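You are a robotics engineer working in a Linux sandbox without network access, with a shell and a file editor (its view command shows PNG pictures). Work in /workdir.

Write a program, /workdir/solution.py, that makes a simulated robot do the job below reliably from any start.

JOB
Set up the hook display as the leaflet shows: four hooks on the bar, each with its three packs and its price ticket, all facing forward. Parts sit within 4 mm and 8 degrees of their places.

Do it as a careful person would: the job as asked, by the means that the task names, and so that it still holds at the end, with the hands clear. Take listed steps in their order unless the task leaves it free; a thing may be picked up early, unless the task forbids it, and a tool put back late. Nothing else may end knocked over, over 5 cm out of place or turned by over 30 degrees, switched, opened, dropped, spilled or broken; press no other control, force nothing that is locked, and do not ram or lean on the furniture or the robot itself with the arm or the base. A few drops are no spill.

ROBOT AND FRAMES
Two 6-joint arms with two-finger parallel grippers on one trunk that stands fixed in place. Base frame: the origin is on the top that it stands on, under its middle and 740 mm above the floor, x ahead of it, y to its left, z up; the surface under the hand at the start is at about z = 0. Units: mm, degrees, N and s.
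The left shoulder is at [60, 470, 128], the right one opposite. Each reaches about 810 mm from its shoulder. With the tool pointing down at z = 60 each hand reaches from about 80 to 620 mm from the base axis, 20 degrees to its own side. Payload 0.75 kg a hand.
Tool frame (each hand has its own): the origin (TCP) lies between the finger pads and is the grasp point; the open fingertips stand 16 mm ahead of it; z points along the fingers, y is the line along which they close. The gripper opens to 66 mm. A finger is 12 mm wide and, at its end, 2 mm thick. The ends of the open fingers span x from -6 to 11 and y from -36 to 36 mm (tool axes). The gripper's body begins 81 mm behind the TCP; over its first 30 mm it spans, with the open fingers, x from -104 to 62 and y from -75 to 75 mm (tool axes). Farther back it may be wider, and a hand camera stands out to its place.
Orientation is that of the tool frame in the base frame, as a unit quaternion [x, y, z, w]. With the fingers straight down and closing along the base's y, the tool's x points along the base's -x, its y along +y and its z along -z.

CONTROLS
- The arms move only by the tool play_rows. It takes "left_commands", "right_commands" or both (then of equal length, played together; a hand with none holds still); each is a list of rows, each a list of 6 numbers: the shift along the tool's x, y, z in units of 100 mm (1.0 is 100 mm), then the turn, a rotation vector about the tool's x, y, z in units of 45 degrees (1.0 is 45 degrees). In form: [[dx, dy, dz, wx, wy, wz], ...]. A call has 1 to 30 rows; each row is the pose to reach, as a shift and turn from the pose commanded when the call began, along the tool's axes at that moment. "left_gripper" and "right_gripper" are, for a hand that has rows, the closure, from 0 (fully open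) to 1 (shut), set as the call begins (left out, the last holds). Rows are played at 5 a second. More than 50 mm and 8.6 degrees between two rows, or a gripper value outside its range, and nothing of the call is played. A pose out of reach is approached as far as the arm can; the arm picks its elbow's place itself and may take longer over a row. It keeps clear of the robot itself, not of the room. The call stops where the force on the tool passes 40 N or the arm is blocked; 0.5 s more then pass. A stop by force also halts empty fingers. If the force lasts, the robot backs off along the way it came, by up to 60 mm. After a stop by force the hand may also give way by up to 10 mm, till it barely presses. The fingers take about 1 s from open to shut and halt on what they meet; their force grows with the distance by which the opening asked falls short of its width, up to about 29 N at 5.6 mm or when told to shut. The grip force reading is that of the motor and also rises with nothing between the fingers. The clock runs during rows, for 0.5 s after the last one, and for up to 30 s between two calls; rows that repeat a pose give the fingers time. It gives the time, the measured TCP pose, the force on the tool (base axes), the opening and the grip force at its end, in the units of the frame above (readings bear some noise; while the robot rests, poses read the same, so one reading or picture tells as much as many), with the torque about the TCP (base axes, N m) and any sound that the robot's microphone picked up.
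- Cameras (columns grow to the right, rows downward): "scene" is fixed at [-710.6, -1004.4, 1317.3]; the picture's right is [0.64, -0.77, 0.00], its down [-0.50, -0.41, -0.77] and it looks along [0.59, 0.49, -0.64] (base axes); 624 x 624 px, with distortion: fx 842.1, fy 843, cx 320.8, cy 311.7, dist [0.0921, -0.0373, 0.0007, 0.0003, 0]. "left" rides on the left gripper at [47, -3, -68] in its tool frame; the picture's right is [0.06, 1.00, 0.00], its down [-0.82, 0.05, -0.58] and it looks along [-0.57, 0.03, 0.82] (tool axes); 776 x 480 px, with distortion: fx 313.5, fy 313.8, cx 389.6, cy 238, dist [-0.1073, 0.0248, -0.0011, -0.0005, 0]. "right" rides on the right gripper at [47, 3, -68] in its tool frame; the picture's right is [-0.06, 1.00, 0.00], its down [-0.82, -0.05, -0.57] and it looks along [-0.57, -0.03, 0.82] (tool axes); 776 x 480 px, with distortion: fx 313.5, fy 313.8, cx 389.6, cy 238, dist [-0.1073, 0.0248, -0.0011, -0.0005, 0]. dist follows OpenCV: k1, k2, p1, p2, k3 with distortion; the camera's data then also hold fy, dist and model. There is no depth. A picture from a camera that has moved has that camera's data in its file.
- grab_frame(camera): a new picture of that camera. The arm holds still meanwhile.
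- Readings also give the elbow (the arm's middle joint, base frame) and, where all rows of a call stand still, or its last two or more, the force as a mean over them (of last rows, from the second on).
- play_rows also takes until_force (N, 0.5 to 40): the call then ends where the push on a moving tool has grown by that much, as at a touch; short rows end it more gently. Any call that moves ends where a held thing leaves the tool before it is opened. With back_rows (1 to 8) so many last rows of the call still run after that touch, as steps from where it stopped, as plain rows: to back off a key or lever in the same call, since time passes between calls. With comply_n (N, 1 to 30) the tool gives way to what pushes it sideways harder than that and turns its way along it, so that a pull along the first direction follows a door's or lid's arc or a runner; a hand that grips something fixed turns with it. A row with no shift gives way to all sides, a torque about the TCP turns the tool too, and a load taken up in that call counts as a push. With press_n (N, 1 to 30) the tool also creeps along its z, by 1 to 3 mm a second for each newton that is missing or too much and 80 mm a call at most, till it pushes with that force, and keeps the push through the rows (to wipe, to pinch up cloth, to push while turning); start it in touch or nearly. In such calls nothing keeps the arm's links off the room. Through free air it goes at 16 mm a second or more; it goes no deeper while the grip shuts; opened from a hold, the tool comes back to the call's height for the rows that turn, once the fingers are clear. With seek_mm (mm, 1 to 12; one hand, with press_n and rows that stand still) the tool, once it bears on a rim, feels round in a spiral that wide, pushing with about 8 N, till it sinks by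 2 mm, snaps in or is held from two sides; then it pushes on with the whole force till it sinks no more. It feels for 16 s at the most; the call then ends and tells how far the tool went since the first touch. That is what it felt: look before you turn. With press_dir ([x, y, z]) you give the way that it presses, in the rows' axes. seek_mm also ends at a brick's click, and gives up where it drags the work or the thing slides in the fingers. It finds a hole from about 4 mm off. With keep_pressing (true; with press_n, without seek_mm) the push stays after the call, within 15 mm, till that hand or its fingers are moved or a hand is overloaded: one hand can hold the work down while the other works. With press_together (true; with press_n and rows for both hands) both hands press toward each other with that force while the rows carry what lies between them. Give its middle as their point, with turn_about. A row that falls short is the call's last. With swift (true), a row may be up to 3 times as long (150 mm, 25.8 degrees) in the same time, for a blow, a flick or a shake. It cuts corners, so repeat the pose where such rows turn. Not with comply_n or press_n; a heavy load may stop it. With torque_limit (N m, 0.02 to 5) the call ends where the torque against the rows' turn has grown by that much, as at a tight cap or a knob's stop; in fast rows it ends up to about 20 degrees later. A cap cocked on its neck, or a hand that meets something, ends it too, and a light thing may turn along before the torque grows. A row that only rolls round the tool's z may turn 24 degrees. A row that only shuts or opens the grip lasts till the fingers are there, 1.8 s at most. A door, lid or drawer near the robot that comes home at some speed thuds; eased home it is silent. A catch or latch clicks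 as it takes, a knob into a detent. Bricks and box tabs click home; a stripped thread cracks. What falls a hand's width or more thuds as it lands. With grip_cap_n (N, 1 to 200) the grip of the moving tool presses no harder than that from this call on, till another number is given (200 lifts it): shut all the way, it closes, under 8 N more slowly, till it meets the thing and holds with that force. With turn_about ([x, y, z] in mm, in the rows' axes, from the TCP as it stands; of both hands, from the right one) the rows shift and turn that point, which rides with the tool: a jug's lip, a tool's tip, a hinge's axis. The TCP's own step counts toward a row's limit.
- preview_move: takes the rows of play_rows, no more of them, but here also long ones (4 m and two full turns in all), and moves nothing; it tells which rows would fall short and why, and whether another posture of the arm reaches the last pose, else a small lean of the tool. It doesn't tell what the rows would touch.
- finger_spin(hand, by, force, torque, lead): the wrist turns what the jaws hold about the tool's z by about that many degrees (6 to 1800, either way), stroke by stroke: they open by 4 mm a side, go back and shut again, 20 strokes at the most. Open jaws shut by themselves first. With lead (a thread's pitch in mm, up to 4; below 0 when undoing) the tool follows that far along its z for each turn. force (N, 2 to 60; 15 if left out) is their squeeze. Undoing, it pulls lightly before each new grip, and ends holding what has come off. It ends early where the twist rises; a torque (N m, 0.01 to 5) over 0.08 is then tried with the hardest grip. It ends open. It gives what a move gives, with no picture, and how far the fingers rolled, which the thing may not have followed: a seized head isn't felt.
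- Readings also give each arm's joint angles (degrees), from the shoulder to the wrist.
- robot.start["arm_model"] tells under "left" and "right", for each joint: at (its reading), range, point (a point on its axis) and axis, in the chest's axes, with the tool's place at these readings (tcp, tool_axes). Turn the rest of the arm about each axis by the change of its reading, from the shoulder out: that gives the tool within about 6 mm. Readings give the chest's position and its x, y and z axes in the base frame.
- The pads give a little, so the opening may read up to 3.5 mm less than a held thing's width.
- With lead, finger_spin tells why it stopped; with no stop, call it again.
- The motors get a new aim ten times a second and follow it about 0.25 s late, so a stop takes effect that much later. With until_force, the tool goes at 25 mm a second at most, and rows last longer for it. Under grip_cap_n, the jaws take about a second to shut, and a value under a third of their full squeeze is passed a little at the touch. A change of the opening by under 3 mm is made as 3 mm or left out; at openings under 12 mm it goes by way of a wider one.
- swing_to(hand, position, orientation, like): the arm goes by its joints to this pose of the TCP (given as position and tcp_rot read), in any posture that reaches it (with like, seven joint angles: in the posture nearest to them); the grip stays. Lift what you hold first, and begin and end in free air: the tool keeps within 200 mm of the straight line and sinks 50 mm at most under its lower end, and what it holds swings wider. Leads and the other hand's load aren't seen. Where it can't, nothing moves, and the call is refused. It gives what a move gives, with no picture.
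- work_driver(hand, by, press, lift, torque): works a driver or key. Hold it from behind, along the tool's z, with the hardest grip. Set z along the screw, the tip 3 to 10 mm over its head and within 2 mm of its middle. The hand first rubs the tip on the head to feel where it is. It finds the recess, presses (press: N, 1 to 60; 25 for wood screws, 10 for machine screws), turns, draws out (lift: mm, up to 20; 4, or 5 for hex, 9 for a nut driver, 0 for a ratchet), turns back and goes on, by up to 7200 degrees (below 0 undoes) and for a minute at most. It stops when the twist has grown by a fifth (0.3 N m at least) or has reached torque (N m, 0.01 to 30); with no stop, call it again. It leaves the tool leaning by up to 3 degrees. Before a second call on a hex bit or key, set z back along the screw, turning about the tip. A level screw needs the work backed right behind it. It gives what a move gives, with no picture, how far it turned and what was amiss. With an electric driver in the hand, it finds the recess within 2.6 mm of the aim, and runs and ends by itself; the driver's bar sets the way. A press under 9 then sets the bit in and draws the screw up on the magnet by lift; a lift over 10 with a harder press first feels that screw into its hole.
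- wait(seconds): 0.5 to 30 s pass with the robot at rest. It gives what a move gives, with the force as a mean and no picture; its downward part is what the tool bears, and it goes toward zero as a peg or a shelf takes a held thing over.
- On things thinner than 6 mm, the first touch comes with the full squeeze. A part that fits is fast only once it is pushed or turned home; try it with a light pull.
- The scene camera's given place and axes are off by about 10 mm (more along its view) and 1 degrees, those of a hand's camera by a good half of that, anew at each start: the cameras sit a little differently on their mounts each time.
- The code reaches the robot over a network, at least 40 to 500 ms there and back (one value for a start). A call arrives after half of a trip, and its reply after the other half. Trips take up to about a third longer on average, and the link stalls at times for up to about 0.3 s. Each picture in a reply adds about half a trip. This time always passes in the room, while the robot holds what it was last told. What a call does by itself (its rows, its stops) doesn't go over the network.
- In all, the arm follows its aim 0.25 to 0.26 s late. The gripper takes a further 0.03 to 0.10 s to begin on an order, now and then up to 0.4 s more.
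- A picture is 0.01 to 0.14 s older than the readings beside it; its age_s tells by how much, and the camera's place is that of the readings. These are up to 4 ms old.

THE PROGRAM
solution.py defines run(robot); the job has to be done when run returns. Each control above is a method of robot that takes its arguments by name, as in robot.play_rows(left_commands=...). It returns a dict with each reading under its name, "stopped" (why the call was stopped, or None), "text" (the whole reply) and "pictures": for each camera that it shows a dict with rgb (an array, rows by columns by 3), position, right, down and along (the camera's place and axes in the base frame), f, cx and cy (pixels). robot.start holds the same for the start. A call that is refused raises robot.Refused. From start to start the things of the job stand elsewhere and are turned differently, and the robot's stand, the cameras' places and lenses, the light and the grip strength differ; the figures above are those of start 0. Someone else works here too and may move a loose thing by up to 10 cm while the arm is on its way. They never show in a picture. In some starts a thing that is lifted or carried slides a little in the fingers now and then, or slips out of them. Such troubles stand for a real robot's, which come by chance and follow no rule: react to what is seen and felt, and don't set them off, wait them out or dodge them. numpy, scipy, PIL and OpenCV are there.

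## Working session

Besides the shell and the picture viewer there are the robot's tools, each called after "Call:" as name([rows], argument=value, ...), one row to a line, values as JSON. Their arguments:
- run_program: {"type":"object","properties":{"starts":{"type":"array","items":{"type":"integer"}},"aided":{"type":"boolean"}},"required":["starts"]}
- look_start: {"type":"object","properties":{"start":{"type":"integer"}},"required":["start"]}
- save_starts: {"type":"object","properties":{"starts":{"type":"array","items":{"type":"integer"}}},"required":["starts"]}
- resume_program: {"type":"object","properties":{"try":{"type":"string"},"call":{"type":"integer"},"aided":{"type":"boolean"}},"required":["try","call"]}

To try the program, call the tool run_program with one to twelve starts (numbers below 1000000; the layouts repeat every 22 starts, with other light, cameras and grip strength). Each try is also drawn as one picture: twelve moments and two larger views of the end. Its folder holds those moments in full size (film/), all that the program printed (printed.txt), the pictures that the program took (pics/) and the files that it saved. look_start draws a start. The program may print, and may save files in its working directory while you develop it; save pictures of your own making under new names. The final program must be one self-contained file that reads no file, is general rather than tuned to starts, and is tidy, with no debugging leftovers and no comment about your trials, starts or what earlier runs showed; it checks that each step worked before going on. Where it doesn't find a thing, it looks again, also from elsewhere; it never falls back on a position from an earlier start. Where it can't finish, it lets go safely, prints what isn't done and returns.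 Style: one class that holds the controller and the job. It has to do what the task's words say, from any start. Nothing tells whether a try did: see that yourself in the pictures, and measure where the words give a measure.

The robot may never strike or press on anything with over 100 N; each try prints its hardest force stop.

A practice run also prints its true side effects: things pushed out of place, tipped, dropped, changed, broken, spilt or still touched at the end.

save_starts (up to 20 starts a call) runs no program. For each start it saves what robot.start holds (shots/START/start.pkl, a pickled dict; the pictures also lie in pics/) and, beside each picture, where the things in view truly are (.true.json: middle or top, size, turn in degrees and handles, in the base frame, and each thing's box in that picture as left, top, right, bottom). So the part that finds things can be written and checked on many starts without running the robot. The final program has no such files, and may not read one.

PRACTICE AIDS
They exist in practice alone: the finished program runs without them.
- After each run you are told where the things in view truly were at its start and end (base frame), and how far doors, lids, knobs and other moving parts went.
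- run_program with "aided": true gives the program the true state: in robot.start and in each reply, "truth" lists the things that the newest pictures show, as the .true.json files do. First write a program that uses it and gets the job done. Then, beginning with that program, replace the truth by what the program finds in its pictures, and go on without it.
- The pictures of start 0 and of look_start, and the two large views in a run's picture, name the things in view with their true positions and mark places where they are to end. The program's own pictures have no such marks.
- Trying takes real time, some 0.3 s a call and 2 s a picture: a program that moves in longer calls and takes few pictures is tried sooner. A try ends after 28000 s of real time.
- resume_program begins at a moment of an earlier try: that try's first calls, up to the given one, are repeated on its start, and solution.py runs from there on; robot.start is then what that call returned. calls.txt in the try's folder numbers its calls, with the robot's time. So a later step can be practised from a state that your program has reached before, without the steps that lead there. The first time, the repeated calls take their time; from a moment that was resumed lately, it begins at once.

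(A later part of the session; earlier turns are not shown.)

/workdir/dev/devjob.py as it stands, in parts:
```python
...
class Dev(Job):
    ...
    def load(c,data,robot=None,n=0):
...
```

Call:
run_program(starts=[142,143,144,145,146,147,148,149,150,151,152,153])

```text
start 142: the program ran to its end; ended at 1491 s after 704 calls; force stops 0; side effects: none; picture: runs/049_start142/film.png
truly, at the start (base frame, mm): display hook middle [191.0, 504.0, 23.0], turned -144.0 degrees; green price ticket middle [412.0, -328.0, 27.0], turned -90.0 degrees; scourer pack middle [89.0, -218.0, 52.0], turned -26.0 degrees; scourer pack middle [374.0, 515.0, 52.0], turned 35.0 degrees; scourer pack middle [314.0, -39.0, 52.0], turned -16.0 degrees; display hook middle [516.0, 467.0, 23.0], turned -22.0 degrees; blue price ticket middle [412.0, -232.0, 27.0], turned -90.0 degrees; rim block pack middle [331.0, 417.0, 62.0], turned 172.0 degrees; rim block pack middle [389.0, 59.0, 62.0], turned -70.0 degrees; rim block pack middle [522.0, 663.0, 62.0], turned 149.0 degrees; display hook middle [345.0, 637.0, 23.0], turned -115.0 degrees; red price ticket middle [468.0, -328.0, 27.0], turned -90.0 degrees; lint sheet pack middle [149.0, 12.0, 67.0], turned 101.0 degrees; lint sheet pack middle [243.0, 132.0, 67.0], turned -160.0 degrees; lint sheet pack middle [551.0, 294.0, 67.0], turned 52.0 degrees; yellow price ticket middle [468.0, -232.0, 27.0], turned -90.0 degrees
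truly, at the end (base frame, mm): display hook middle [384.0, 42.0, 196.0], turned -90.0 degrees; green price ticket middle [433.0, 220.0, 232.0], turned -89.0 degrees; scourer pack middle [354.0, 220.0, 147.0], turned -90.0 degrees; scourer pack middle [411.0, 220.0, 147.0], turned -90.0 degrees; scourer pack middle [382.0, 220.0, 147.0], turned -90.0 degrees; display hook middle [384.0, 220.0, 196.0], turned -90.0 degrees; blue price ticket middle [433.0, 129.0, 232.0], turned -90.0 degrees; rim block pack middle [411.0, 129.0, 137.0], turned -90.0 degrees; rim block pack middle [381.0, 129.0, 137.0], turned -90.0 degrees; rim block pack middle [355.0, 129.0, 137.0], turned -90.0 degrees; display hook middle [384.0, 129.0, 196.0], turned -90.0 degrees; red price ticket middle [433.0, 42.0, 232.0], turned -90.0 degrees; lint sheet pack middle [412.0, 42.0, 132.0], turned -90.0 degrees; lint sheet pack middle [381.0, 42.0, 132.0], turned -90.0 degrees; lint sheet pack middle [355.0, 42.0, 132.0], turned -90.0 degrees; display hook middle [384.0, -51.0, 196.0], turned -90.0 degrees
Setback: a hook is not where it was.
The display is set up.

start 143: the program ran to its end; ended at 1327 s after 767 calls; force stops 0; side effects: none; picture: runs/049_start143/film.png
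truly, at the start (base frame, mm): display hook middle [311.0, 441.0, 23.0], turned -171.0 degrees; green price ticket middle [412.0, -428.0, 27.0], turned -90.0 degrees; scourer pack middle [178.0, -397.0, 52.0], turned -92.0 degrees; scourer pack middle [169.0, 214.0, 52.0], turned -12.0 degrees; scourer pack middle [214.0, -57.0, 52.0], turned -155.0 degrees; display hook middle [477.0, 571.0, 23.0], turned 121.0 degrees; blue price ticket middle [412.0, -332.0, 27.0], turned -90.0 degrees; rim block pack middle [321.0, -6.0, 62.0], turned -123.0 degrees; rim block pack middle [308.0, -361.0, 62.0], turned -28.0 degrees; rim block pack middle [278.0, 334.0, 62.0], turned -48.0 degrees; red price ticket middle [468.0, -428.0, 27.0], turned -90.0 degrees; lint sheet pack middle [331.0, -515.0, 67.0], turned -173.0 degrees; lint sheet pack middle [206.0, 153.0, 67.0], turned -173.0 degrees; lint sheet pack middle [631.0, 467.0, 67.0], turned 170.0 degrees; yellow price ticket middle [468.0, -332.0, 27.0], turned -90.0 degrees; drain stick pack middle [290.0, 96.0, 57.0], turned 9.0 degrees
truly, at the end (base frame, mm): display hook middle [384.0, 30.0, 196.0], turned -90.0 degrees; green price ticket middle [433.0, 118.0, 232.0], turned -90.0 degrees; scourer pack middle [353.0, 119.0, 147.0], turned -90.0 degrees; scourer pack middle [383.0, 119.0, 147.0], turned -90.0 degrees; scourer pack middle [410.0, 119.0, 147.0], turned -90.0 degrees; display hook middle [384.0, 119.0, 196.0], turned -90.0 degrees; blue price ticket middle [433.0, 30.0, 232.0], turned -89.0 degrees; rim block pack middle [410.0, 30.0, 137.0], turned -90.0 degrees; rim block pack middle [382.0, 30.0, 137.0], turned -90.0 degrees; rim block pack middle [354.0, 30.0, 137.0], turned -90.0 degrees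; display hook middle [384.0, -61.0, 196.0], turned -90.0 degrees; red price ticket middle [433.0, -61.0, 232.0], turned -92.0 degrees; lint sheet pack middle [409.0, -61.0, 132.0], turned -90.0 degrees; lint sheet pack middle [381.0, -61.0, 132.0], turned -90.0 degrees; lint sheet pack middle [353.0, -61.0, 132.0], turned -90.0 degrees; display hook middle [384.0, -150.0, 196.0], turned -90.0 degrees
Setback: the hook cannot be put down as it is held.
The display is set up.

start 144: the program ran to its end; ended at 1488 s after 708 calls; force stops 0; side effects: none; picture: runs/049_start144/film.png
truly, at the start (base frame, mm): display hook middle [314.0, 616.0, 23.0], turned 150.0 degrees; green price ticket middle [412.0, -328.0, 27.0], turned -90.0 degrees; scourer pack middle [361.0, -173.0, 52.0], turned -41.0 degrees; scourer pack middle [340.0, 61.0, 52.0], turned 127.0 degrees; scourer pack middle [183.0, -72.0, 52.0], turned -70.0 degrees; display hook middle [621.0, 313.0, 23.0], turned 89.0 degrees; blue price ticket middle [412.0, -232.0, 27.0], turned -90.0 degrees; rim block pack middle [171.0, 163.0, 62.0], turned -101.0 degrees; rim block pack middle [142.0, -238.0, 62.0], turned -50.0 degrees; rim block pack middle [153.0, 572.0, 62.0], turned -115.0 degrees; display hook middle [189.0, 333.0, 23.0], turned -163.0 degrees; red price ticket middle [468.0, -328.0, 27.0], turned -90.0 degrees; lint sheet pack middle [404.0, -394.0, 67.0], turned 32.0 degrees; lint sheet pack middle [432.0, 496.0, 67.0], turned -157.0 degrees; lint sheet pack middle [425.0, 646.0, 67.0], turned -142.0 degrees; display hook middle [571.0, 87.0, 23.0], turned -74.0 degrees
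truly, at the end (base frame, mm): display hook middle [384.0, 220.0, 196.0], turned -90.0 degrees; green price ticket middle [433.0, 219.0, 232.0], turned -89.0 degrees; scourer pack middle [355.0, 220.0, 147.0], turned -90.0 degrees; scourer pack middle [410.0, 220.0, 147.0], turned -90.0 degrees; scourer pack middle [383.0, 220.0, 147.0], turned -90.0 degrees; display hook middle [384.0, 129.0, 196.0], turned -90.0 degrees; blue price ticket middle [434.0, 128.0, 232.0], turned -90.0 degrees; rim block pack middle [410.0, 129.0, 137.0], turned -90.0 degrees; rim block pack middle [383.0, 129.0, 137.0], turned -90.0 degrees; rim block pack middle [355.0, 129.0, 137.0], turned -90.0 degrees; display hook middle [384.0, -50.0, 196.0], turned -90.0 degrees; red price ticket middle [433.0, 40.0, 232.0], turned -91.0 degrees; lint sheet pack middle [382.0, 40.0, 132.0], turned -90.0 degrees; lint sheet pack middle [410.0, 40.0, 132.0], turned -90.0 degrees; lint sheet pack middle [355.0, 40.0, 132.0], turned -90.0 degrees; display hook middle [384.0, 40.0, 196.0], turned -90.0 degrees
Setback: a hook is not where it was.
The display is set up.

start 145: the program ran to its end; ended at 1598 s after 1031 calls; force stops 0; side effects: none; picture: runs/049_start145/film.png
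truly, at the start (base frame, mm): display hook middle [378.0, 469.0, 23.0], turned 158.0 degrees; green price ticket middle [412.0, -428.0, 27.0], turned -90.0 degrees; scourer pack middle [332.0, -333.0, 52.0], turned -137.0 degrees; scourer pack middle [510.0, 306.0, 52.0], turned -104.0 degrees; scourer pack middle [354.0, -72.0, 52.0], turned -129.0 degrees; display hook middle [61.0, 325.0, 23.0], turned -98.0 degrees; blue price ticket middle [412.0, -332.0, 27.0], turned -90.0 degrees; rim block pack middle [405.0, 106.0, 62.0], turned -82.0 degrees; rim block pack middle [301.0, 48.0, 62.0], turned 16.0 degrees; rim block pack middle [267.0, 343.0, 62.0], turned 54.0 degrees; display hook middle [260.0, 484.0, 23.0], turned -101.0 degrees; red price ticket middle [468.0, -428.0, 27.0], turned -90.0 degrees; lint sheet pack middle [220.0, -333.0, 67.0], turned -169.0 degrees; lint sheet pack middle [237.0, 111.0, 67.0], turned -164.0 degrees; lint sheet pack middle [461.0, 557.0, 67.0], turned -42.0 degrees; display hook middle [582.0, 331.0, 23.0], turned 18.0 degrees
truly, at the end (base frame, mm): display hook middle [384.0, 30.0, 196.0], turned -90.0 degrees; green price ticket middle [434.0, 120.0, 232.0], turned -89.0 degrees; scourer pack middle [355.0, 120.0, 147.0], turned -90.0 degrees; scourer pack middle [382.0, 119.0, 147.0], turned -90.0 degrees; scourer pack middle [411.0, 120.0, 147.0], turned -90.0 degrees; display hook middle [384.0, -59.0, 196.0], turned -90.0 degrees; blue price ticket middle [432.0, 30.0, 232.0], turned -90.0 degrees; rim block pack middle [410.0, 30.0, 137.0], turned -90.0 degrees; rim block pack middle [382.0, 30.0, 137.0], turned -90.0 degrees; rim block pack middle [355.0, 30.0, 137.0], turned -90.0 degrees; display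 hook middle [384.0, 120.0, 196.0], turned -90.0 degrees; red price ticket middle [433.0, -59.0, 232.0], turned -91.0 degrees; lint sheet pack middle [410.0, -59.0, 132.0], turned -90.0 degrees; lint sheet pack middle [353.0, -59.0, 132.0], turned -90.0 degrees; lint sheet pack middle [383.0, -59.0, 132.0], turned -90.0 degrees; display hook middle [384.0, -149.0, 196.0], turned -90.0 degrees
Setback: a hook slipped out of the left hand.
Setback: a ticket does not go into its hook.
The display is set up.

start 146: the program ran to its end; ended at 1454 s after 693 calls; force stops 0; side effects: none; picture: runs/049_start146/film.png
truly, at the start (base frame, mm): display hook middle [438.0, 346.0, 50.0], turned 89.0 degrees; green price ticket middle [362.0, -478.0, 27.0], turned -90.0 degrees; scourer pack middle [268.0, -496.0, 52.0], turned 1.0 degrees; scourer pack middle [306.0, -18.0, 52.0], turned 142.0 degrees; scourer pack middle [212.0, -278.0, 52.0], turned -70.0 degrees; display hook middle [592.0, 258.0, 23.0], turned 0.0 degrees; blue price ticket middle [362.0, -382.0, 27.0], turned -90.0 degrees; rim block pack middle [232.0, 279.0, 62.0], turned 143.0 degrees; rim block pack middle [200.0, -545.0, 62.0], turned 53.0 degrees; rim block pack middle [76.0, 69.0, 62.0], turned -143.0 degrees; display hook middle [252.0, 441.0, 23.0], turned -150.0 degrees; red price ticket middle [418.0, -478.0, 27.0], turned -90.0 degrees; lint sheet pack middle [217.0, -156.0, 67.0], turned -20.0 degrees; lint sheet pack middle [174.0, 35.0, 67.0], turned 110.0 degrees; lint sheet pack middle [592.0, 384.0, 67.0], turned -85.0 degrees; display hook middle [354.0, 327.0, 23.0], turned 168.0 degrees
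truly, at the end (base frame, mm): display hook middle [334.0, 70.0, 196.0], turned -90.0 degrees; green price ticket middle [384.0, 70.0, 232.0], turned -89.0 degrees; scourer pack middle [331.0, 70.0, 147.0], turned -90.0 degrees; scourer pack middle [360.0, 70.0, 147.0], turned -90.0 degrees; scourer pack middle [304.0, 70.0, 147.0], turned -90.0 degrees; display hook middle [334.0, -200.0, 196.0], turned -90.0 degrees; blue price ticket middle [383.0, -19.0, 232.0], turned -92.0 degrees; rim block pack middle [332.0, -19.0, 137.0], turned -90.0 degrees; rim block pack middle [361.0, -19.0, 137.0], turned -90.0 degrees; rim block pack middle [305.0, -19.0, 137.0], turned -90.0 degrees; display hook middle [334.0, -110.0, 196.0], turned -90.0 degrees; red price ticket middle [383.0, -109.0, 232.0], turned -91.0 degrees; lint sheet pack middle [358.0, -110.0, 132.0], turned -90.0 degrees; lint sheet pack middle [331.0, -110.0, 132.0], turned -90.0 degrees; lint sheet pack middle [305.0, -110.0, 132.0], turned -90.0 degrees; display hook middle [334.0, -19.0, 196.0], turned -90.0 degrees
Setback: a green pack slipped out of the right hand.
The display is set up.

start 147: the program ran to its end; ended at 2154 s after 856 calls; force stops 0; side effects: none; picture: runs/049_start147/film.png
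truly, at the start (base frame, mm): display hook middle [173.0, 375.0, 23.0], turned -83.0 degrees; green price ticket middle [412.0, -428.0, 27.0], turned -90.0 degrees; scourer pack middle [-32.0, -340.0, 52.0], turned 1.0 degrees; scourer pack middle [142.0, 70.0, 52.0], turned 99.0 degrees; scourer pack middle [375.0, -21.0, 52.0], turned -70.0 degrees; display hook middle [494.0, 321.0, 23.0], turned 76.0 degrees; blue price ticket middle [412.0, -332.0, 27.0], turned -90.0 degrees; rim block pack middle [386.0, 82.0, 62.0], turned 50.0 degrees; rim block pack middle [248.0, -36.0, 62.0], turned 172.0 degrees; rim block pack middle [340.0, 384.0, 62.0], turned -102.0 degrees; display hook middle [420.0, 501.0, 23.0], turned 156.0 degrees; red price ticket middle [468.0, -428.0, 27.0], turned -90.0 degrees; lint sheet pack middle [232.0, -274.0, 67.0], turned 172.0 degrees; lint sheet pack middle [79.0, 311.0, 67.0], turned 99.0 degrees; lint sheet pack middle [522.0, 190.0, 67.0], turned -161.0 degrees; display hook middle [261.0, 61.0, 23.0], turned -1.0 degrees
truly, at the end (base frame, mm): display hook middle [384.0, 30.0, 196.0], turned -90.0 degrees; green price ticket middle [433.0, 119.0, 232.0], turned -89.0 degrees; scourer pack middle [356.0, 119.0, 147.0], turned -90.0 degrees; scourer pack middle [411.0, 119.0, 147.0], turned -90.0 degrees; scourer pack middle [383.0, 119.0, 147.0], turned -90.0 degrees; display hook middle [384.0, -59.0, 196.0], turned -90.0 degrees; blue price ticket middle [433.0, 30.0, 232.0], turned -89.0 degrees; rim block pack middle [410.0, 30.0, 137.0], turned -90.0 degrees; rim block pack middle [382.0, 30.0, 137.0], turned -90.0 degrees; rim block pack middle [354.0, 30.0, 137.0], turned -90.0 degrees; display hook middle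 [384.0, 119.0, 196.0], turned -90.0 degrees; red price ticket middle [433.0, -59.0, 232.0], turned -92.0 degrees; lint sheet pack middle [411.0, -59.0, 132.0], turned -90.0 degrees; lint sheet pack middle [355.0, -59.0, 132.0], turned -90.0 degrees; lint sheet pack middle [383.0, -59.0, 132.0], turned -90.0 degrees; display hook middle [384.0, -149.0, 196.0], turned -90.0 degrees
Setback: the right arm was stopped.
Setback: a yellow pack is not where it was.
Setback: a yellow pack slipped out of the left hand.
Setback: the fingers missed a yellow pack.
Not done: yellow pack 3.

start 148: the program ran to its end; ended at 1329 s after 739 calls; force stops 0; side effects: none; picture: runs/049_start148/film.png
truly, at the start (base frame, mm): display hook middle [512.0, 446.0, 23.0], turned 62.0 degrees; green price ticket middle [412.0, -528.0, 27.0], turned -90.0 degrees; scourer pack middle [224.0, -406.0, 13.0], turned 70.0 degrees; scourer pack middle [213.0, -44.0, 52.0], turned -160.0 degrees; scourer pack middle [248.0, -289.0, 52.0], turned -84.0 degrees; display hook middle [560.0, -47.0, 23.0], turned -135.0 degrees; blue price ticket middle [412.0, -432.0, 27.0], turned -90.0 degrees; rim block pack middle [524.0, 263.0, 62.0], turned 20.0 degrees; rim block pack middle [354.0, -164.0, 62.0], turned 2.0 degrees; rim block pack middle [350.0, 214.0, 62.0], turned 25.0 degrees; display hook middle [232.0, 415.0, 23.0], turned -143.0 degrees; red price ticket middle [468.0, -528.0, 27.0], turned -90.0 degrees; lint sheet pack middle [280.0, -609.0, 67.0], turned 31.0 degrees; lint sheet pack middle [370.0, 143.0, 67.0], turned 42.0 degrees; lint sheet pack middle [140.0, 281.0, 67.0], turned 151.0 degrees; display hook middle [355.0, -67.0, 23.0],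 turned -121.0 degrees
truly, at the end (base frame, mm): display hook middle [384.0, -250.0, 196.0], turned -90.0 degrees; green price ticket middle [433.0, 19.0, 232.0], turned -91.0 degrees; scourer pack middle [353.0, 19.0, 147.0], turned -90.0 degrees; scourer pack middle [381.0, 19.0, 147.0], turned -90.0 degrees; scourer pack middle [410.0, 19.0, 147.0], turned -90.0 degrees; display hook middle [384.0, -161.0, 196.0], turned -90.0 degrees; blue price ticket middle [433.0, -69.0, 232.0], turned -91.0 degrees; rim block pack middle [354.0, -69.0, 137.0], turned -90.0 degrees; rim block pack middle [410.0, -69.0, 137.0], turned -90.0 degrees; rim block pack middle [381.0, -70.0, 137.0], turned -90.0 degrees; display hook middle [384.0, 19.0, 196.0], turned -90.0 degrees; red price ticket middle [433.0, -161.0, 232.0], turned -91.0 degrees; lint sheet pack middle [410.0, -160.0, 132.0], turned -90.0 degrees; lint sheet pack middle [382.0, -161.0, 132.0], turned -90.0 degrees; lint sheet pack middle [354.0, -161.0, 132.0], turned -90.0 degrees; display hook middle [384.0, -70.0, 196.0], turned -90.0 degrees
Setback: a hook does not show clearly.
Setback: a blue pack slipped out of the right hand.
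The display is set up.

start 149: the program ran to its end; ended at 2726 s after 1885 calls; force stops 0; side effects: none; picture: runs/049_start149/film.png
truly, at the start (base frame, mm): display hook middle [636.0, 323.0, 23.0], turned 180.0 degrees; green price ticket middle [412.0, -528.0, 27.0], turned -90.0 degrees; scourer pack middle [501.0, -151.0, 52.0], turned -120.0 degrees; scourer pack middle [615.0, 89.0, 52.0], turned -43.0 degrees; scourer pack middle [331.0, -512.0, 52.0], turned -89.0 degrees; display hook middle [131.0, 290.0, 23.0], turned -50.0 degrees; blue price ticket middle [412.0, -432.0, 27.0], turned -90.0 degrees; rim block pack middle [454.0, 336.0, 62.0], turned 51.0 degrees; rim block pack middle [362.0, 7.0, 62.0], turned 100.0 degrees; rim block pack middle [358.0, 333.0, 62.0], turned -12.0 degrees; display hook middle [284.0, 404.0, 23.0], turned -89.0 degrees; red price ticket middle [468.0, -528.0, 27.0], turned -90.0 degrees; lint sheet pack middle [319.0, -173.0, 67.0], turned -116.0 degrees; lint sheet pack middle [294.0, -38.0, 67.0], turned -154.0 degrees; lint sheet pack middle [237.0, 297.0, 67.0], turned 61.0 degrees; display hook middle [544.0, 242.0, 23.0], turned 32.0 degrees
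truly, at the end (base frame, mm): display hook middle [384.0, -249.0, 196.0], turned -90.0 degrees; green price ticket middle [235.0, 132.0, 2.0], turned -88.0 degrees; scourer pack middle [410.0, 18.0, 147.0], turned -90.0 degrees; scourer pack middle [356.0, 18.0, 147.0], turned -90.0 degrees; scourer pack middle [383.0, 18.0, 147.0], turned -90.0 degrees; display hook middle [384.0, 18.0, 196.0], turned -90.0 degrees; blue price ticket middle [433.0, -69.0, 232.0], turned -91.0 degrees; rim block pack middle [354.0, -70.0, 137.0], turned -90.0 degrees; rim block pack middle [410.0, -70.0, 137.0], turned -90.0 degrees; rim block pack middle [381.0, -70.0, 137.0], turned -90.0 degrees; display hook middle [384.0, -160.0, 196.0], turned -90.0 degrees; red price ticket middle [433.0, -160.0, 232.0], turned -90.0 degrees; lint sheet pack middle [383.0, -160.0, 132.0], turned -90.0 degrees; lint sheet pack middle [410.0, -160.0, 132.0], turned -90.0 degrees; lint sheet pack middle [354.0, -160.0, 132.0], turned -90.0 degrees; display hook middle [384.0, -70.0, 196.0], turned -90.0 degrees
Setback: a ticket does not go into its hook.
Setback: a ticket does not go into its hook.
Setback: a ticket does not go into its hook.
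Setback: a ticket does not go into its hook.
Setback: a ticket does not go into its hook.
Setback: a ticket does not go into its hook.
Setback: a ticket does not go into its hook.
Setback: a ticket does not go into its hook.
Not done: green ticket.

start 150: the program ran to its end; ended at 1826 s after 876 calls; force stops 0; side effects: none; picture: runs/049_start150/film.png
truly, at the start (base frame, mm): display hook middle [415.0, 420.0, 23.0], turned 162.0 degrees; green price ticket middle [412.0, -528.0, 27.0], turned -90.0 degrees; scourer pack middle [169.0, -63.0, 52.0], turned -26.0 degrees; scourer pack middle [343.0, -78.0, 52.0], turned -177.0 degrees; scourer pack middle [89.0, -199.0, 52.0], turned 38.0 degrees; display hook middle [259.0, 433.0, 23.0], turned -134.0 degrees; blue price ticket middle [412.0, -432.0, 27.0], turned -90.0 degrees; rim block pack middle [515.0, -96.0, 62.0], turned 104.0 degrees; rim block pack middle [340.0, -171.0, 62.0], turned -70.0 degrees; rim block pack middle [266.0, 237.0, 62.0], turned 58.0 degrees; display hook middle [292.0, -58.0, 13.0], turned 159.0 degrees; red price ticket middle [468.0, -528.0, 27.0], turned -90.0 degrees; lint sheet pack middle [321.0, -518.0, 67.0], turned -14.0 degrees; lint sheet pack middle [655.0, 261.0, 67.0], turned -39.0 degrees; display hook middle [618.0, -84.0, 23.0], turned 22.0 degrees; yellow price ticket middle [468.0, -432.0, 27.0], turned -90.0 degrees
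truly, at the end (base frame, mm): display hook middle [384.0, 20.0, 196.0], turned -90.0 degrees; green price ticket middle [433.0, 20.0, 232.0], turned -89.0 degrees; scourer pack middle [354.0, 20.0, 147.0], turned -90.0 degrees; scourer pack middle [383.0, 20.0, 147.0], turned -90.0 degrees; scourer pack middle [410.0, 20.0, 147.0], turned -90.0 degrees; display hook middle [384.0, -69.0, 196.0], turned -90.0 degrees; blue price ticket middle [433.0, -70.0, 232.0], turned -91.0 degrees; rim block pack middle [383.0, -69.0, 137.0], turned -90.0 degrees; rim block pack middle [409.0, -69.0, 137.0], turned -90.0 degrees; rim block pack middle [354.0, -69.0, 137.0], turned -90.0 degrees; display hook middle [384.0, -251.0, 196.0], turned -90.0 degrees; red price ticket middle [434.0, -159.0, 232.0], turned -90.0 degrees; lint sheet pack middle [411.0, -160.0, 132.0], turned -90.0 degrees; lint sheet pack middle [355.0, -160.0, 132.0], turned -90.0 degrees; lint sheet pack middle [383.0, -160.0, 132.0], turned -90.0 degrees; display hook middle [384.0, -160.0, 196.0], turned -90.0 degrees
Setback: a hook slipped out of the right hand.
Setback: a hook slipped out of the left hand.
Not done: yellow pack 3.

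start 151: the program ran to its end; ended at 1650 s after 776 calls; force stops 0; side effects: none; picture: runs/049_start151/film.png
truly, at the start (base frame, mm): display hook middle [453.0, 449.0, 23.0], turned 175.0 degrees; green price ticket middle [412.0, -378.0, 27.0], turned -90.0 degrees; scourer pack middle [293.0, -281.0, 52.0], turned 155.0 degrees; scourer pack middle [306.0, 169.0, 52.0], turned -47.0 degrees; scourer pack middle [273.0, 39.0, 52.0], turned 53.0 degrees; display hook middle [212.0, 452.0, 23.0], turned 167.0 degrees; blue price ticket middle [412.0, -282.0, 27.0], turned -90.0 degrees; rim block pack middle [646.0, 260.0, 62.0], turned 128.0 degrees; rim block pack middle [178.0, -192.0, 62.0], turned 111.0 degrees; rim block pack middle [411.0, 341.0, 62.0], turned 37.0 degrees; display hook middle [422.0, 221.0, 56.0], turned 79.0 degrees; red price ticket middle [468.0, -378.0, 27.0], turned -90.0 degrees; lint sheet pack middle [347.0, -17.0, 67.0], turned 180.0 degrees; lint sheet pack middle [236.0, 279.0, 67.0], turned -179.0 degrees; lint sheet pack middle [553.0, 446.0, 67.0], turned 168.0 degrees; display hook middle [340.0, 421.0, 23.0], turned -71.0 degrees
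truly, at the end (base frame, mm): display hook middle [384.0, -10.0, 196.0], turned -90.0 degrees; green price ticket middle [433.0, 169.0, 232.0], turned -90.0 degrees; scourer pack middle [354.0, 169.0, 147.0], turned -90.0 degrees; scourer pack middle [410.0, 169.0, 147.0], turned -90.0 degrees; scourer pack middle [383.0, 169.0, 147.0], turned -90.0 degrees; display hook middle [384.0, 81.0, 196.0], turned -90.0 degrees; blue price ticket middle [433.0, 82.0, 232.0], turned -91.0 degrees; rim block pack middle [354.0, 81.0, 137.0], turned -90.0 degrees; rim block pack middle [383.0, 81.0, 137.0], turned -90.0 degrees; rim block pack middle [410.0, 81.0, 137.0], turned -90.0 degrees; display hook middle [422.0, 221.0, 56.0], turned 79.0 degrees; red price ticket middle [433.0, -10.0, 232.0], turned -92.0 degrees; lint sheet pack middle [354.0, -10.0, 132.0], turned -90.0 degrees; lint sheet pack middle [410.0, -10.0, 132.0], turned -90.0 degrees; lint sheet pack middle [382.0, -10.0, 132.0], turned -90.0 degrees; display hook middle [384.0, 169.0, 196.0], turned -90.0 degrees
Setback: a blue pack slipped out of the right hand.
Setback: a blue pack slipped out of the left hand.
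Not done: hook 4, yellow pack 1, yellow pack 2, yellow pack 3, yellow ticket.

start 152: the program ran to its end; ended at 1298 s after 718 calls; force stops 0; side effects: none; picture: runs/049_start152/film.png
truly, at the start (base frame, mm): display hook middle [253.0, 240.0, 23.0], turned -40.0 degrees; green price ticket middle [412.0, -478.0, 27.0], turned -90.0 degrees; scourer pack middle [57.0, 279.0, 52.0], turned -59.0 degrees; scourer pack middle [329.0, -394.0, 52.0], turned -69.0 degrees; display hook middle [235.0, 412.0, 23.0], turned -85.0 degrees; blue price ticket middle [412.0, -382.0, 27.0], turned -90.0 degrees; rim block pack middle [250.0, 14.0, 62.0], turned 176.0 degrees; rim block pack middle [264.0, -310.0, 62.0], turned 77.0 degrees; rim block pack middle [454.0, 400.0, 62.0], turned 175.0 degrees; display hook middle [413.0, 269.0, 23.0], turned 58.0 degrees; red price ticket middle [468.0, -478.0, 27.0], turned -90.0 degrees; lint sheet pack middle [379.0, -595.0, 67.0], turned 176.0 degrees; lint sheet pack middle [141.0, 79.0, 67.0], turned -130.0 degrees; lint sheet pack middle [573.0, 471.0, 67.0], turned 31.0 degrees; display hook middle [638.0, 227.0, 23.0], turned 89.0 degrees; yellow price ticket middle [468.0, -382.0, 27.0], turned -90.0 degrees
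truly, at the end (base frame, mm): display hook middle [384.0, -20.0, 196.0], turned -90.0 degrees; green price ticket middle [433.0, 69.0, 232.0], turned -89.0 degrees; scourer pack middle [353.0, 70.0, 147.0], turned -90.0 degrees; scourer pack middle [410.0, 70.0, 147.0], turned -90.0 degrees; scourer pack middle [382.0, 70.0, 147.0], turned -90.0 degrees; display hook middle [384.0, 70.0, 196.0], turned -90.0 degrees; blue price ticket middle [433.0, -19.0, 232.0], turned -90.0 degrees; rim block pack middle [381.0, -20.0, 137.0], turned -90.0 degrees; rim block pack middle [409.0, -20.0, 137.0], turned -90.0 degrees; rim block pack middle [354.0, -20.0, 137.0], turned -90.0 degrees; display hook middle [384.0, -199.0, 196.0], turned -90.0 degrees; red price ticket middle [433.0, -110.0, 232.0], turned -90.0 degrees; lint sheet pack middle [410.0, -110.0, 132.0], turned -90.0 degrees; lint sheet pack middle [354.0, -110.0, 132.0], turned -90.0 degrees; lint sheet pack middle [383.0, -110.0, 132.0], turned -90.0 degrees; display hook middle [384.0, -110.0, 196.0], turned -90.0 degrees
Setback: a red pack slipped out of the right hand.
Setback: a red pack slipped out of the right hand.
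The display is set up.

start 153: the program ran to its end; ended at 2092 s after 1137 calls; force stops 0; side effects: none; picture: runs/049_start153/film.png
truly, at the start (base frame, mm): display hook middle [320.0, 531.0, 23.0], turned 109.0 degrees; green price ticket middle [412.0, -328.0, 27.0], turned -90.0 degrees; scourer pack middle [188.0, -50.0, 52.0], turned 103.0 degrees; scourer pack middle [377.0, 78.0, 52.0], turned -172.0 degrees; scourer pack middle [240.0, -391.0, 52.0], turned -152.0 degrees; display hook middle [647.0, 513.0, 23.0], turned 24.0 degrees; blue price ticket middle [412.0, -232.0, 27.0], turned -90.0 degrees; rim block pack middle [207.0, 32.0, 62.0], turned 44.0 degrees; rim block pack middle [290.0, -197.0, 62.0], turned 157.0 degrees; rim block pack middle [442.0, 532.0, 62.0], turned 150.0 degrees; display hook middle [357.0, 410.0, 23.0], turned -71.0 degrees; red price ticket middle [468.0, -328.0, 27.0], turned -90.0 degrees; lint sheet pack middle [341.0, -291.0, 67.0], turned 27.0 degrees; lint sheet pack middle [570.0, 200.0, 67.0], turned 136.0 degrees; lint sheet pack middle [203.0, 122.0, 67.0], turned -56.0 degrees; display hook middle [317.0, 652.0, 23.0], turned 145.0 degrees
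truly, at the end (base frame, mm): display hook middle [384.0, 39.0, 196.0], turned -90.0 degrees; green price ticket middle [433.0, 218.0, 232.0], turned -90.0 degrees; scourer pack middle [381.0, 219.0, 147.0], turned -90.0 degrees; scourer pack middle [410.0, 219.0, 147.0], turned -90.0 degrees; scourer pack middle [355.0, 219.0, 147.0], turned -90.0 degrees; display hook middle [384.0, -51.0, 196.0], turned -90.0 degrees; blue price ticket middle [433.0, 128.0, 232.0], turned -89.0 degrees; rim block pack middle [410.0, 128.0, 137.0], turned -90.0 degrees; rim block pack middle [355.0, 128.0, 137.0], turned -90.0 degrees; rim block pack middle [381.0, 128.0, 137.0], turned -90.0 degrees; display hook middle [384.0, 219.0, 196.0], turned -90.0 degrees; red price ticket middle [432.0, 39.0, 232.0], turned -91.0 degrees; lint sheet pack middle [381.0, 39.0, 132.0], turned -90.0 degrees; lint sheet pack middle [355.0, 39.0, 132.0], turned -90.0 degrees; lint sheet pack middle [409.0, 39.0, 132.0], turned -90.0 degrees; display hook middle [384.0, 128.0, 196.0], turned -90.0 degrees
Setback: the right arm was stopped.
Setback: a blue pack slid in the left hand.
Setback: a yellow pack slipped out of the right hand.
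Setback: a ticket does not go into its hook.
Setback: a ticket does not go into its hook.
The display is set up.
```

```bash
cd /workdir; cmp core.py solution.py && echo same; for s in 147 149 150 153; do echo == $s; ls runs/049_start$s/pics | wc -l; head -5 runs/049_start$s/calls.txt | cut -c1-250; grep -n -i -E "stop|short|left the" runs/049_start$s/calls.txt | cut -c1-300 | head; done; cat dev/pm.py; cat dev/yel.py | head -40
```

```text
same
== 147
504
1 3.5 s play_rows
2 6.6 s play_rows
3 6.7 s grab_frame
4 9.9 s play_rows
5 12.6 s play_rows
== 149
716
1 1.7 s play_rows
2 4.7 s play_rows
3 4.8 s grab_frame
4 8.1 s play_rows
5 9.8 s play_rows
== 150
508
1 1.4 s play_rows
2 4.5 s play_rows
3 4.8 s grab_frame
4 8.3 s play_rows
5 10.6 s play_rows
== 153
574
1 3.8 s play_rows
2 6.8 s play_rows
3 7.1 s grab_frame
4 10.7 s play_rows
5 13.2 s play_rows
# pm.py run scale cols n... : montage of raw pics (by picture number)
import sys,glob,cv2,numpy as np
run,sc,cols=sys.argv[1],float(sys.argv[2]),int(sys.argv[3]); ims=[]
ns=[]
for a in sys.argv[4:]:
    if '-' in a: p,q=a.split('-'); ns+=range(int(p),int(q)+1)
    else: ns.append(int(a))
for n in ns:
    for f in sorted(glob.glob(f'/workdir/runs/{run}/pics/{n:03d}_*.png')):
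        im=cv2.resize(cv2.imread(f),None,fx=sc,fy=sc,interpolation=cv2.INTER_AREA); cv2.putText(im,f.split('/')[-1][:5],(4,16),0,.5,(0,255,255),2); ims.append(im)
while len(ims)%cols: ims.append(ims[0]*0)
cv2.imwrite('/workdir/tmp/m.jpg',np.vstack([np.hstack(ims[k:k+cols]) for k in range(0,len(ims),cols)]),[1,88])
# yel.py run... : front views of the yellow column, from the pictures alone (works for unaided runs) -> tmp/m.jpg
import sys,glob,json,cv2,numpy as np
ORG={0:(435,-15),1:(385,35),2:(435,-15),3:(435,-15),4:(385,-65),5:(435,-115),7:(435,-115),11:(435,-15),12:(435,85),13:(435,-15),14:(385,-65),16:(435,-115)}
import re,os
for f in glob.glob('/workdir/runs/0[2-9]*/log.txt'):
    m=re.search(r'ready True \[([^\]]*)\]',open(f).read(600))
    if m:
        x,y,_=map(float,m[1].split()); ORG.setdefault(int(f.split('start')[1].split('/')[0])%22,(round((x-35)/50)*50+35,round((y-35)/50)*50+35))
def sheet(run):
    ox,oy=ORG[int(run.split('start')[1])%22]; C=[]
    for f in sorted(glob.glob(run+'/pics/*_[lr]*.json'),key=lambda f:int(os.path.basename(f).split('_')[0])):
        if 'true' in f: continue
        p=json.load(open(f)); R=np.array([p['right'],p['down'],p['along']]); e=np.array(p['position'])
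        c=np.array([ox-60,oy-135,165.]); l=R@(c-e); d=np.linalg.norm(l)
        if l[2]<60 or abs(l[0]/l[2])>1.15 or not -0.72<l[1]/l[2]<0.3 or d>460: continue
        w=(c-e)/d
        if w[0]<0.12: continue
        r=np.cross(w,[0,0,1]); r/=np.linalg.norm(r); u=np.cross(w,r)
        g=np.stack(np.meshgrid(np.linspace(-55,55,132),np.linspace(-100,70,204)),-1)
        P=(c+g[...,:1]*r+g[...,1:]*u-e)@R.T; q=P[...,:2]/np.maximum(P[...,2:],1); r2=(q**2).sum(-1,keepdims=True)
        q=q*(1+p['dist'][0]*r2+p['dist'][1]*r2**2)*p['f']+[p['cx'],p['cy']]
        im=cv2.remap(cv2.imread(f[:-4]+'png'),q.astype(np.float32),None,cv2.INTER_CUBIC)
        h=cv2.cvtColor(im,cv2.COLOR_BGR2HSV)[70:150,35:97]; y=((abs(h[...,0]-22.)<7)&(h[...,1]>120)).mean()
        n=int(os.path.basename(f).split('_')[0])
        if y>0.12: C.append((n,w[0]/d*min(y,.4),im))
    N=10; lo,hi=C[0][0],C[-1][0]+1; lo=max(lo,hi*0.45); out=[]
    for k in range(N):
        c=[x for x in C if lo+(hi-lo)*k/N<=x[0]<lo+(hi-lo)*(k+1)/N]
        if c:
            n,_,im=max(c,key=lambda x:x[1]); im=np.clip(255*(im/255.)**.75,0,255).astype(np.uint8); cv2.putText(im,run.split('start')[1]+':'+str(n),(2,12),0,.42,(255,255,0),1); out.append(im)
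    return np.hstack(out+[np.zeros_like(out[0])]*(N-len(out)))
cv2.imwrite('/workdir/tmp/m.jpg',np.vstack([sheet(r.rstrip('/')) for r in sys.argv[1:]]),[1,92])
```

View /workdir/runs/049_start147/film.png

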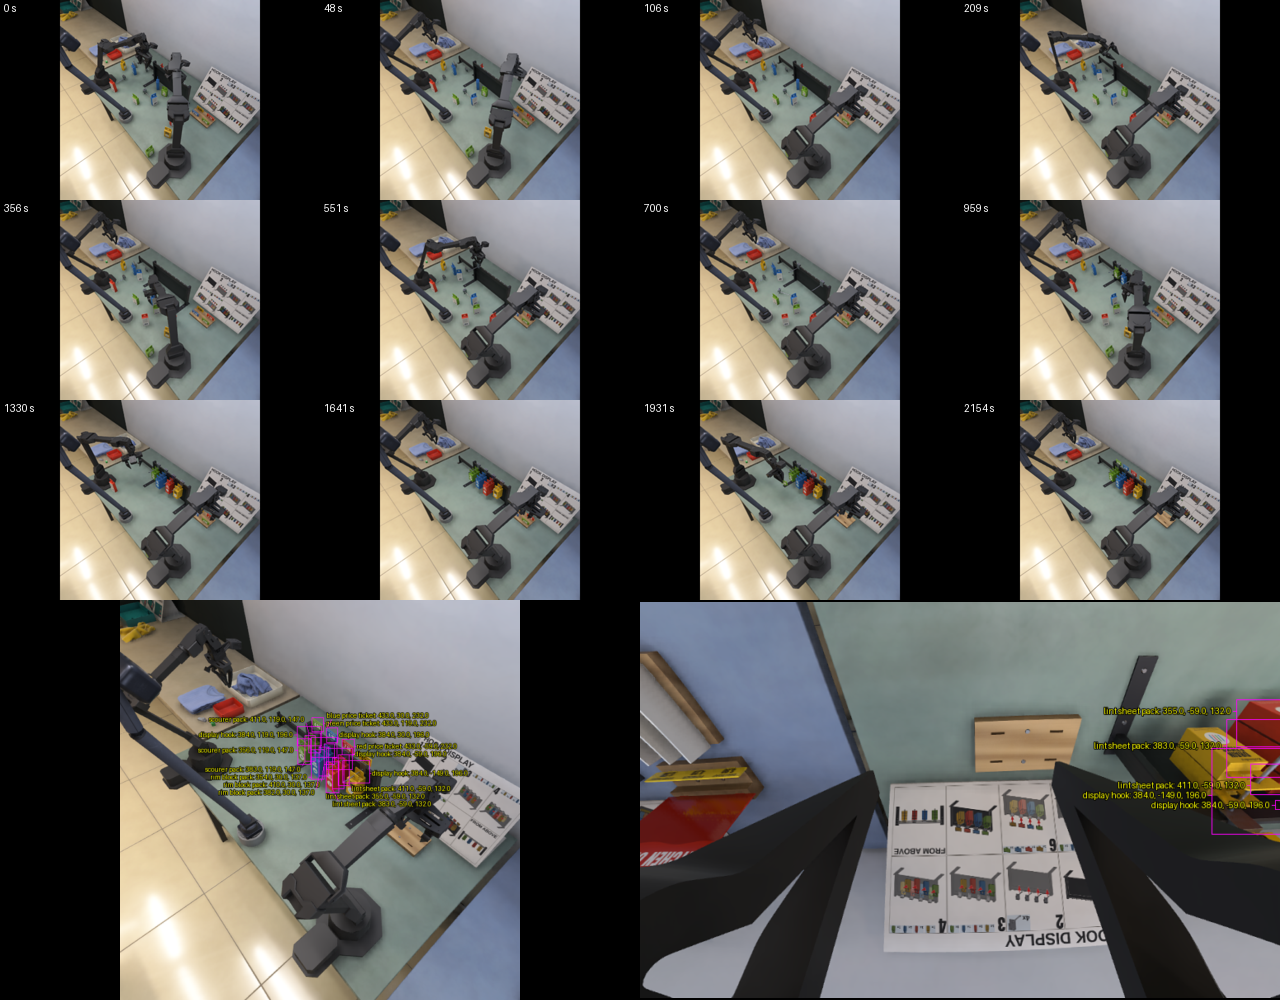

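View /workdir/runs/049_start150/film.png

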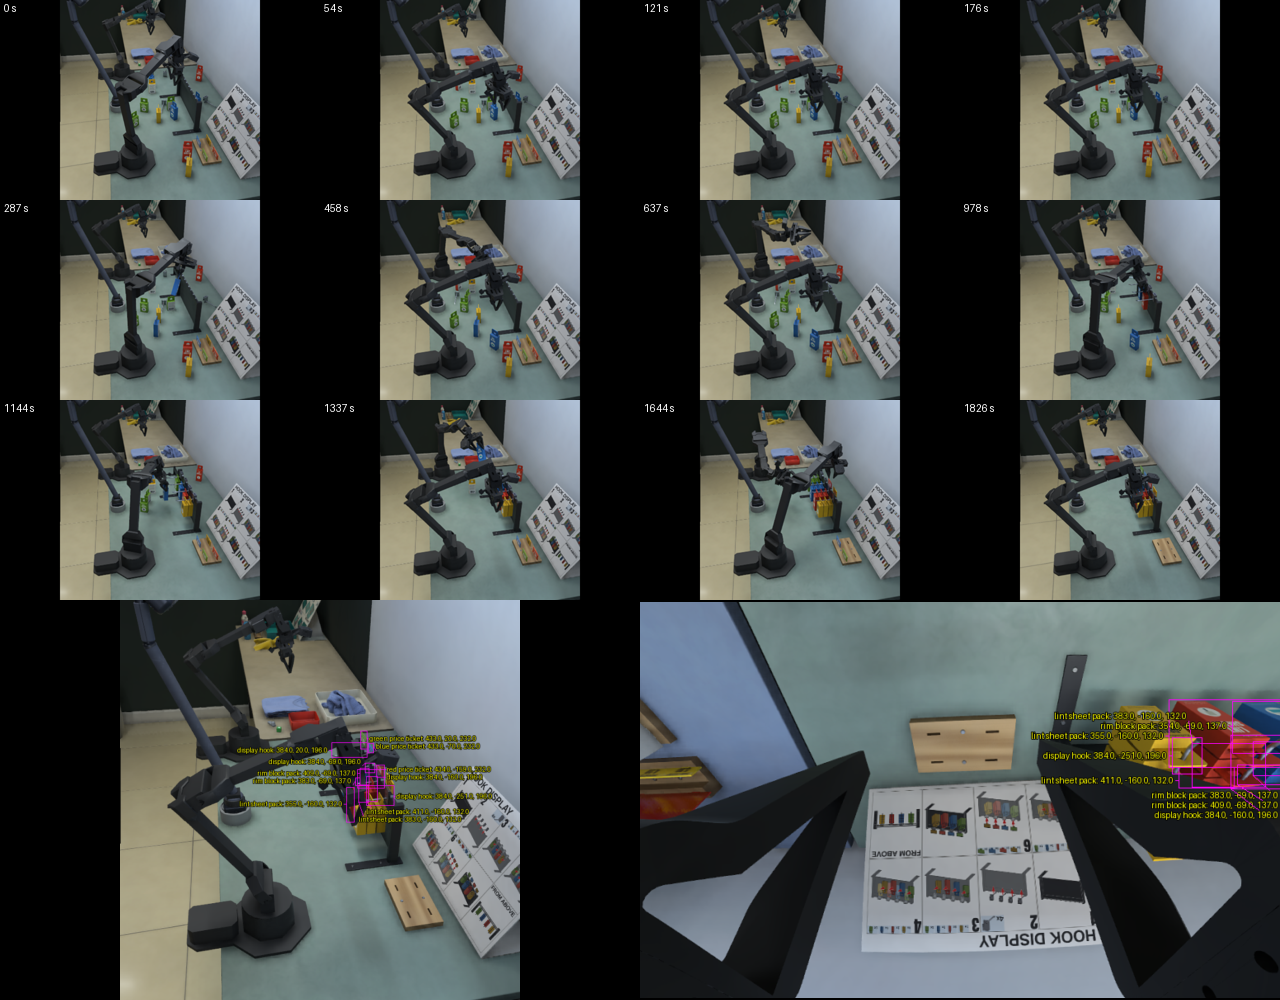

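```bash
cd /workdir && ls runs/049_start147/pics | tail -2; ls runs/049_start147/film; python - <<'E'
import glob,json,cv2,numpy as np,os
r='runs/049_start147'
calls=[l.split() for l in open(r+'/calls.txt')]; g=[(c[0],c[1]) for c in calls if c[3]=='grab_frame']
for k,f in enumerate(sorted(glob.glob(r+'/pics/*_[lr]*.json'))):
    n=int(os.path.basename(f)[:3])
    if n<135 or n>200: continue
    p=json.load(open(f)); print(os.path.basename(f)[:5],g[n-1],np.round(p['position']),end=' | ' if n%2 else '\n')
E
```

```text
910_left.json
910_left.png
00_0s.png
01_48s.png
02_106s.png
03_209s.png
04_356s.png
05_551s.png
06_700s.png
07_959s.png
08_1330s.png
09_1641s.png
10_1931s.png
11_2154s.png
137_l ('489', '1264.6') [528.  89. 182.] | 139_l ('497', '1287.8') [530.  92. 182.] | 142_l ('506', '1303.8') [377. 186. 376.]
145_r ('519', '1332.9') [ 442. -217.  326.] | 147_r ('525', '1341.9') [ 488. -242.  329.] | 152_l ('546', '1391.0') [481. 166. 265.]
155_l ('558', '1411.0') [502. 130. 127.] | 164_l ('596', '1503.8') [414. 167. 337.]
166_l ('602', '1549.8') [382. 318. 335.]
168_l ('608', '1561.4') [465. 155. 348.]
170_l ('613', '1572.5') [468. 207. 323.]
174_l ('624', '1628.0') [418. 445. 341.]
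177_l ('631', '1643.7') [420. 516. 163.] | 183_l ('644', '1704.0') [420. 504. 135.] | 186_l ('653', '1724.6') [351. 110. 312.]
188_l ('659', '1768.0') [375. 109. 303.]
196_l ('684', '1800.8') [375. 110. 282.]
199_l ('695', '1845.6') [365. 110. 326.] | 
```

```bash
cd /workdir && cat > dev/tl.py <<'E'
# tl.py run t0 t1 scale cols [step]: montage of the pictures taken between two robot times -> tmp/m.jpg
import sys,glob,json,cv2,numpy as np,os
r='/workdir/runs/'+sys.argv[1]; t0,t1,sc,cols=float(sys.argv[2]),float(sys.argv[3]),float(sys.argv[4]),int(sys.argv[5]); step=int(sys.argv[6]) if len(sys.argv)>6 else 1
g=[(int(c[0]),float(c[1])) for c in map(str.split,open(r+'/calls.txt')) if c[3]=='grab_frame']
fs=sorted((f for f in glob.glob(r+'/pics/*.png') if not os.path.basename(f).startswith('000')),key=lambda f:int(os.path.basename(f).split('_')[0]))
assert len(fs)==len(g),(len(fs),len(g))
ims=[]
for (c,t),f in [x for x in zip(g,fs) if t0<=x[0][1]<=t1][::step]:
    im=cv2.resize(cv2.imread(f),None,fx=sc,fy=sc,interpolation=cv2.INTER_AREA); im=np.clip(255*(im/255.)**.8,0,255).astype(np.uint8)
    cv2.putText(im,f'{os.path.basename(f)[:-4]} c{c} t{t:.0f}',(4,12),0,.4,(0,255,255),1); ims.append(im)
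print(len(ims))
while len(ims)%cols: ims.append(ims[0]*0)
cv2.imwrite('/workdir/tmp/m.jpg',np.vstack([np.hstack(ims[k:k+cols]) for k in range(0,len(ims),cols)]),[1,88])
E
python dev/tl.py 049_start147 959 1340 0.25 8
```

```text
49
```

View /workdir/tmp/m.jpg

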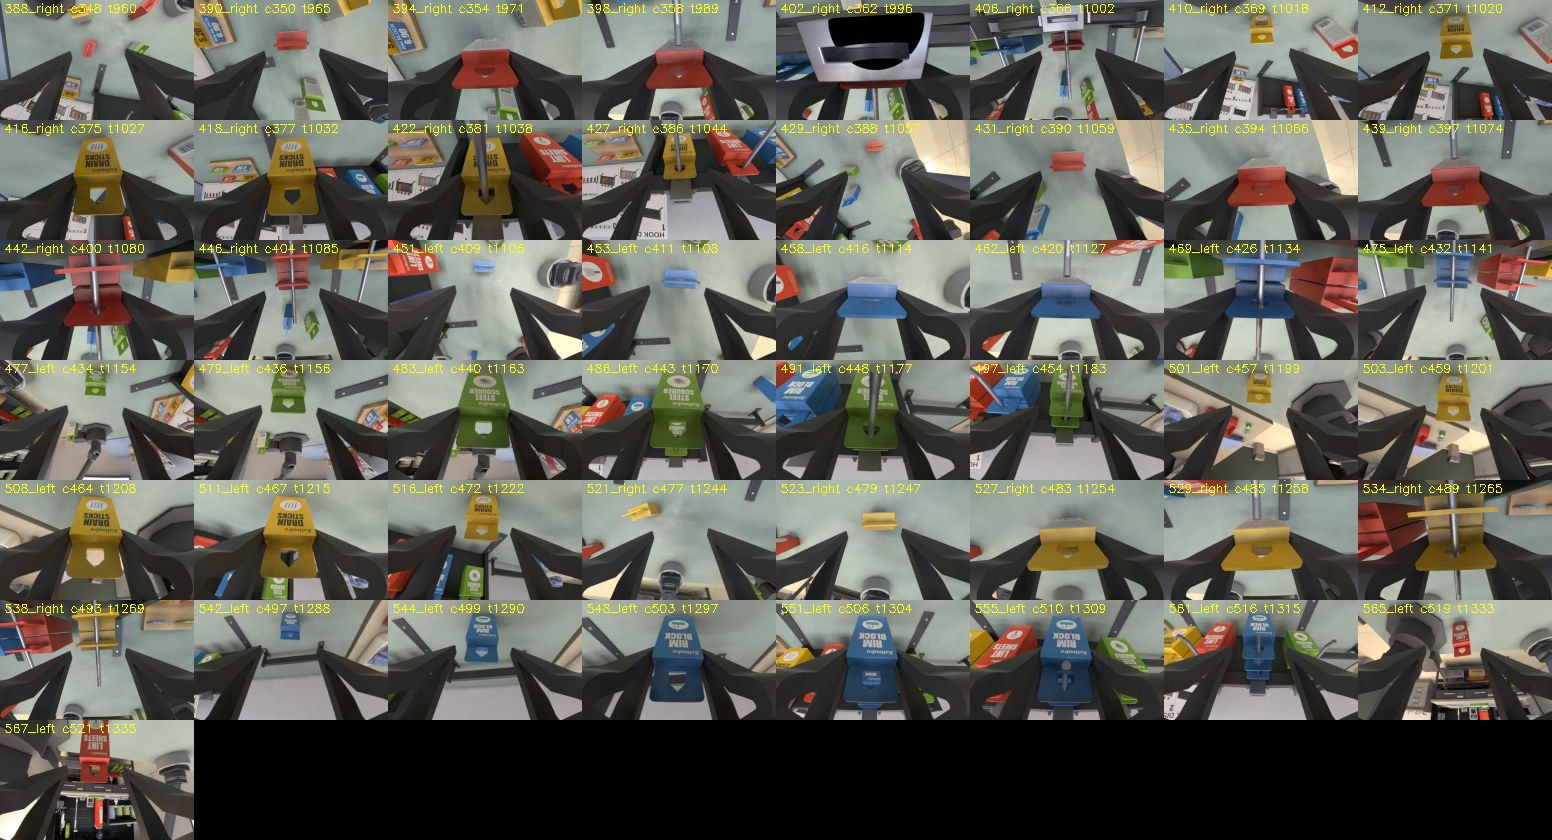

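```bash
cd /workdir && python dev/tl.py 049_start147 20 640 0.25 8
```

```text
56
```

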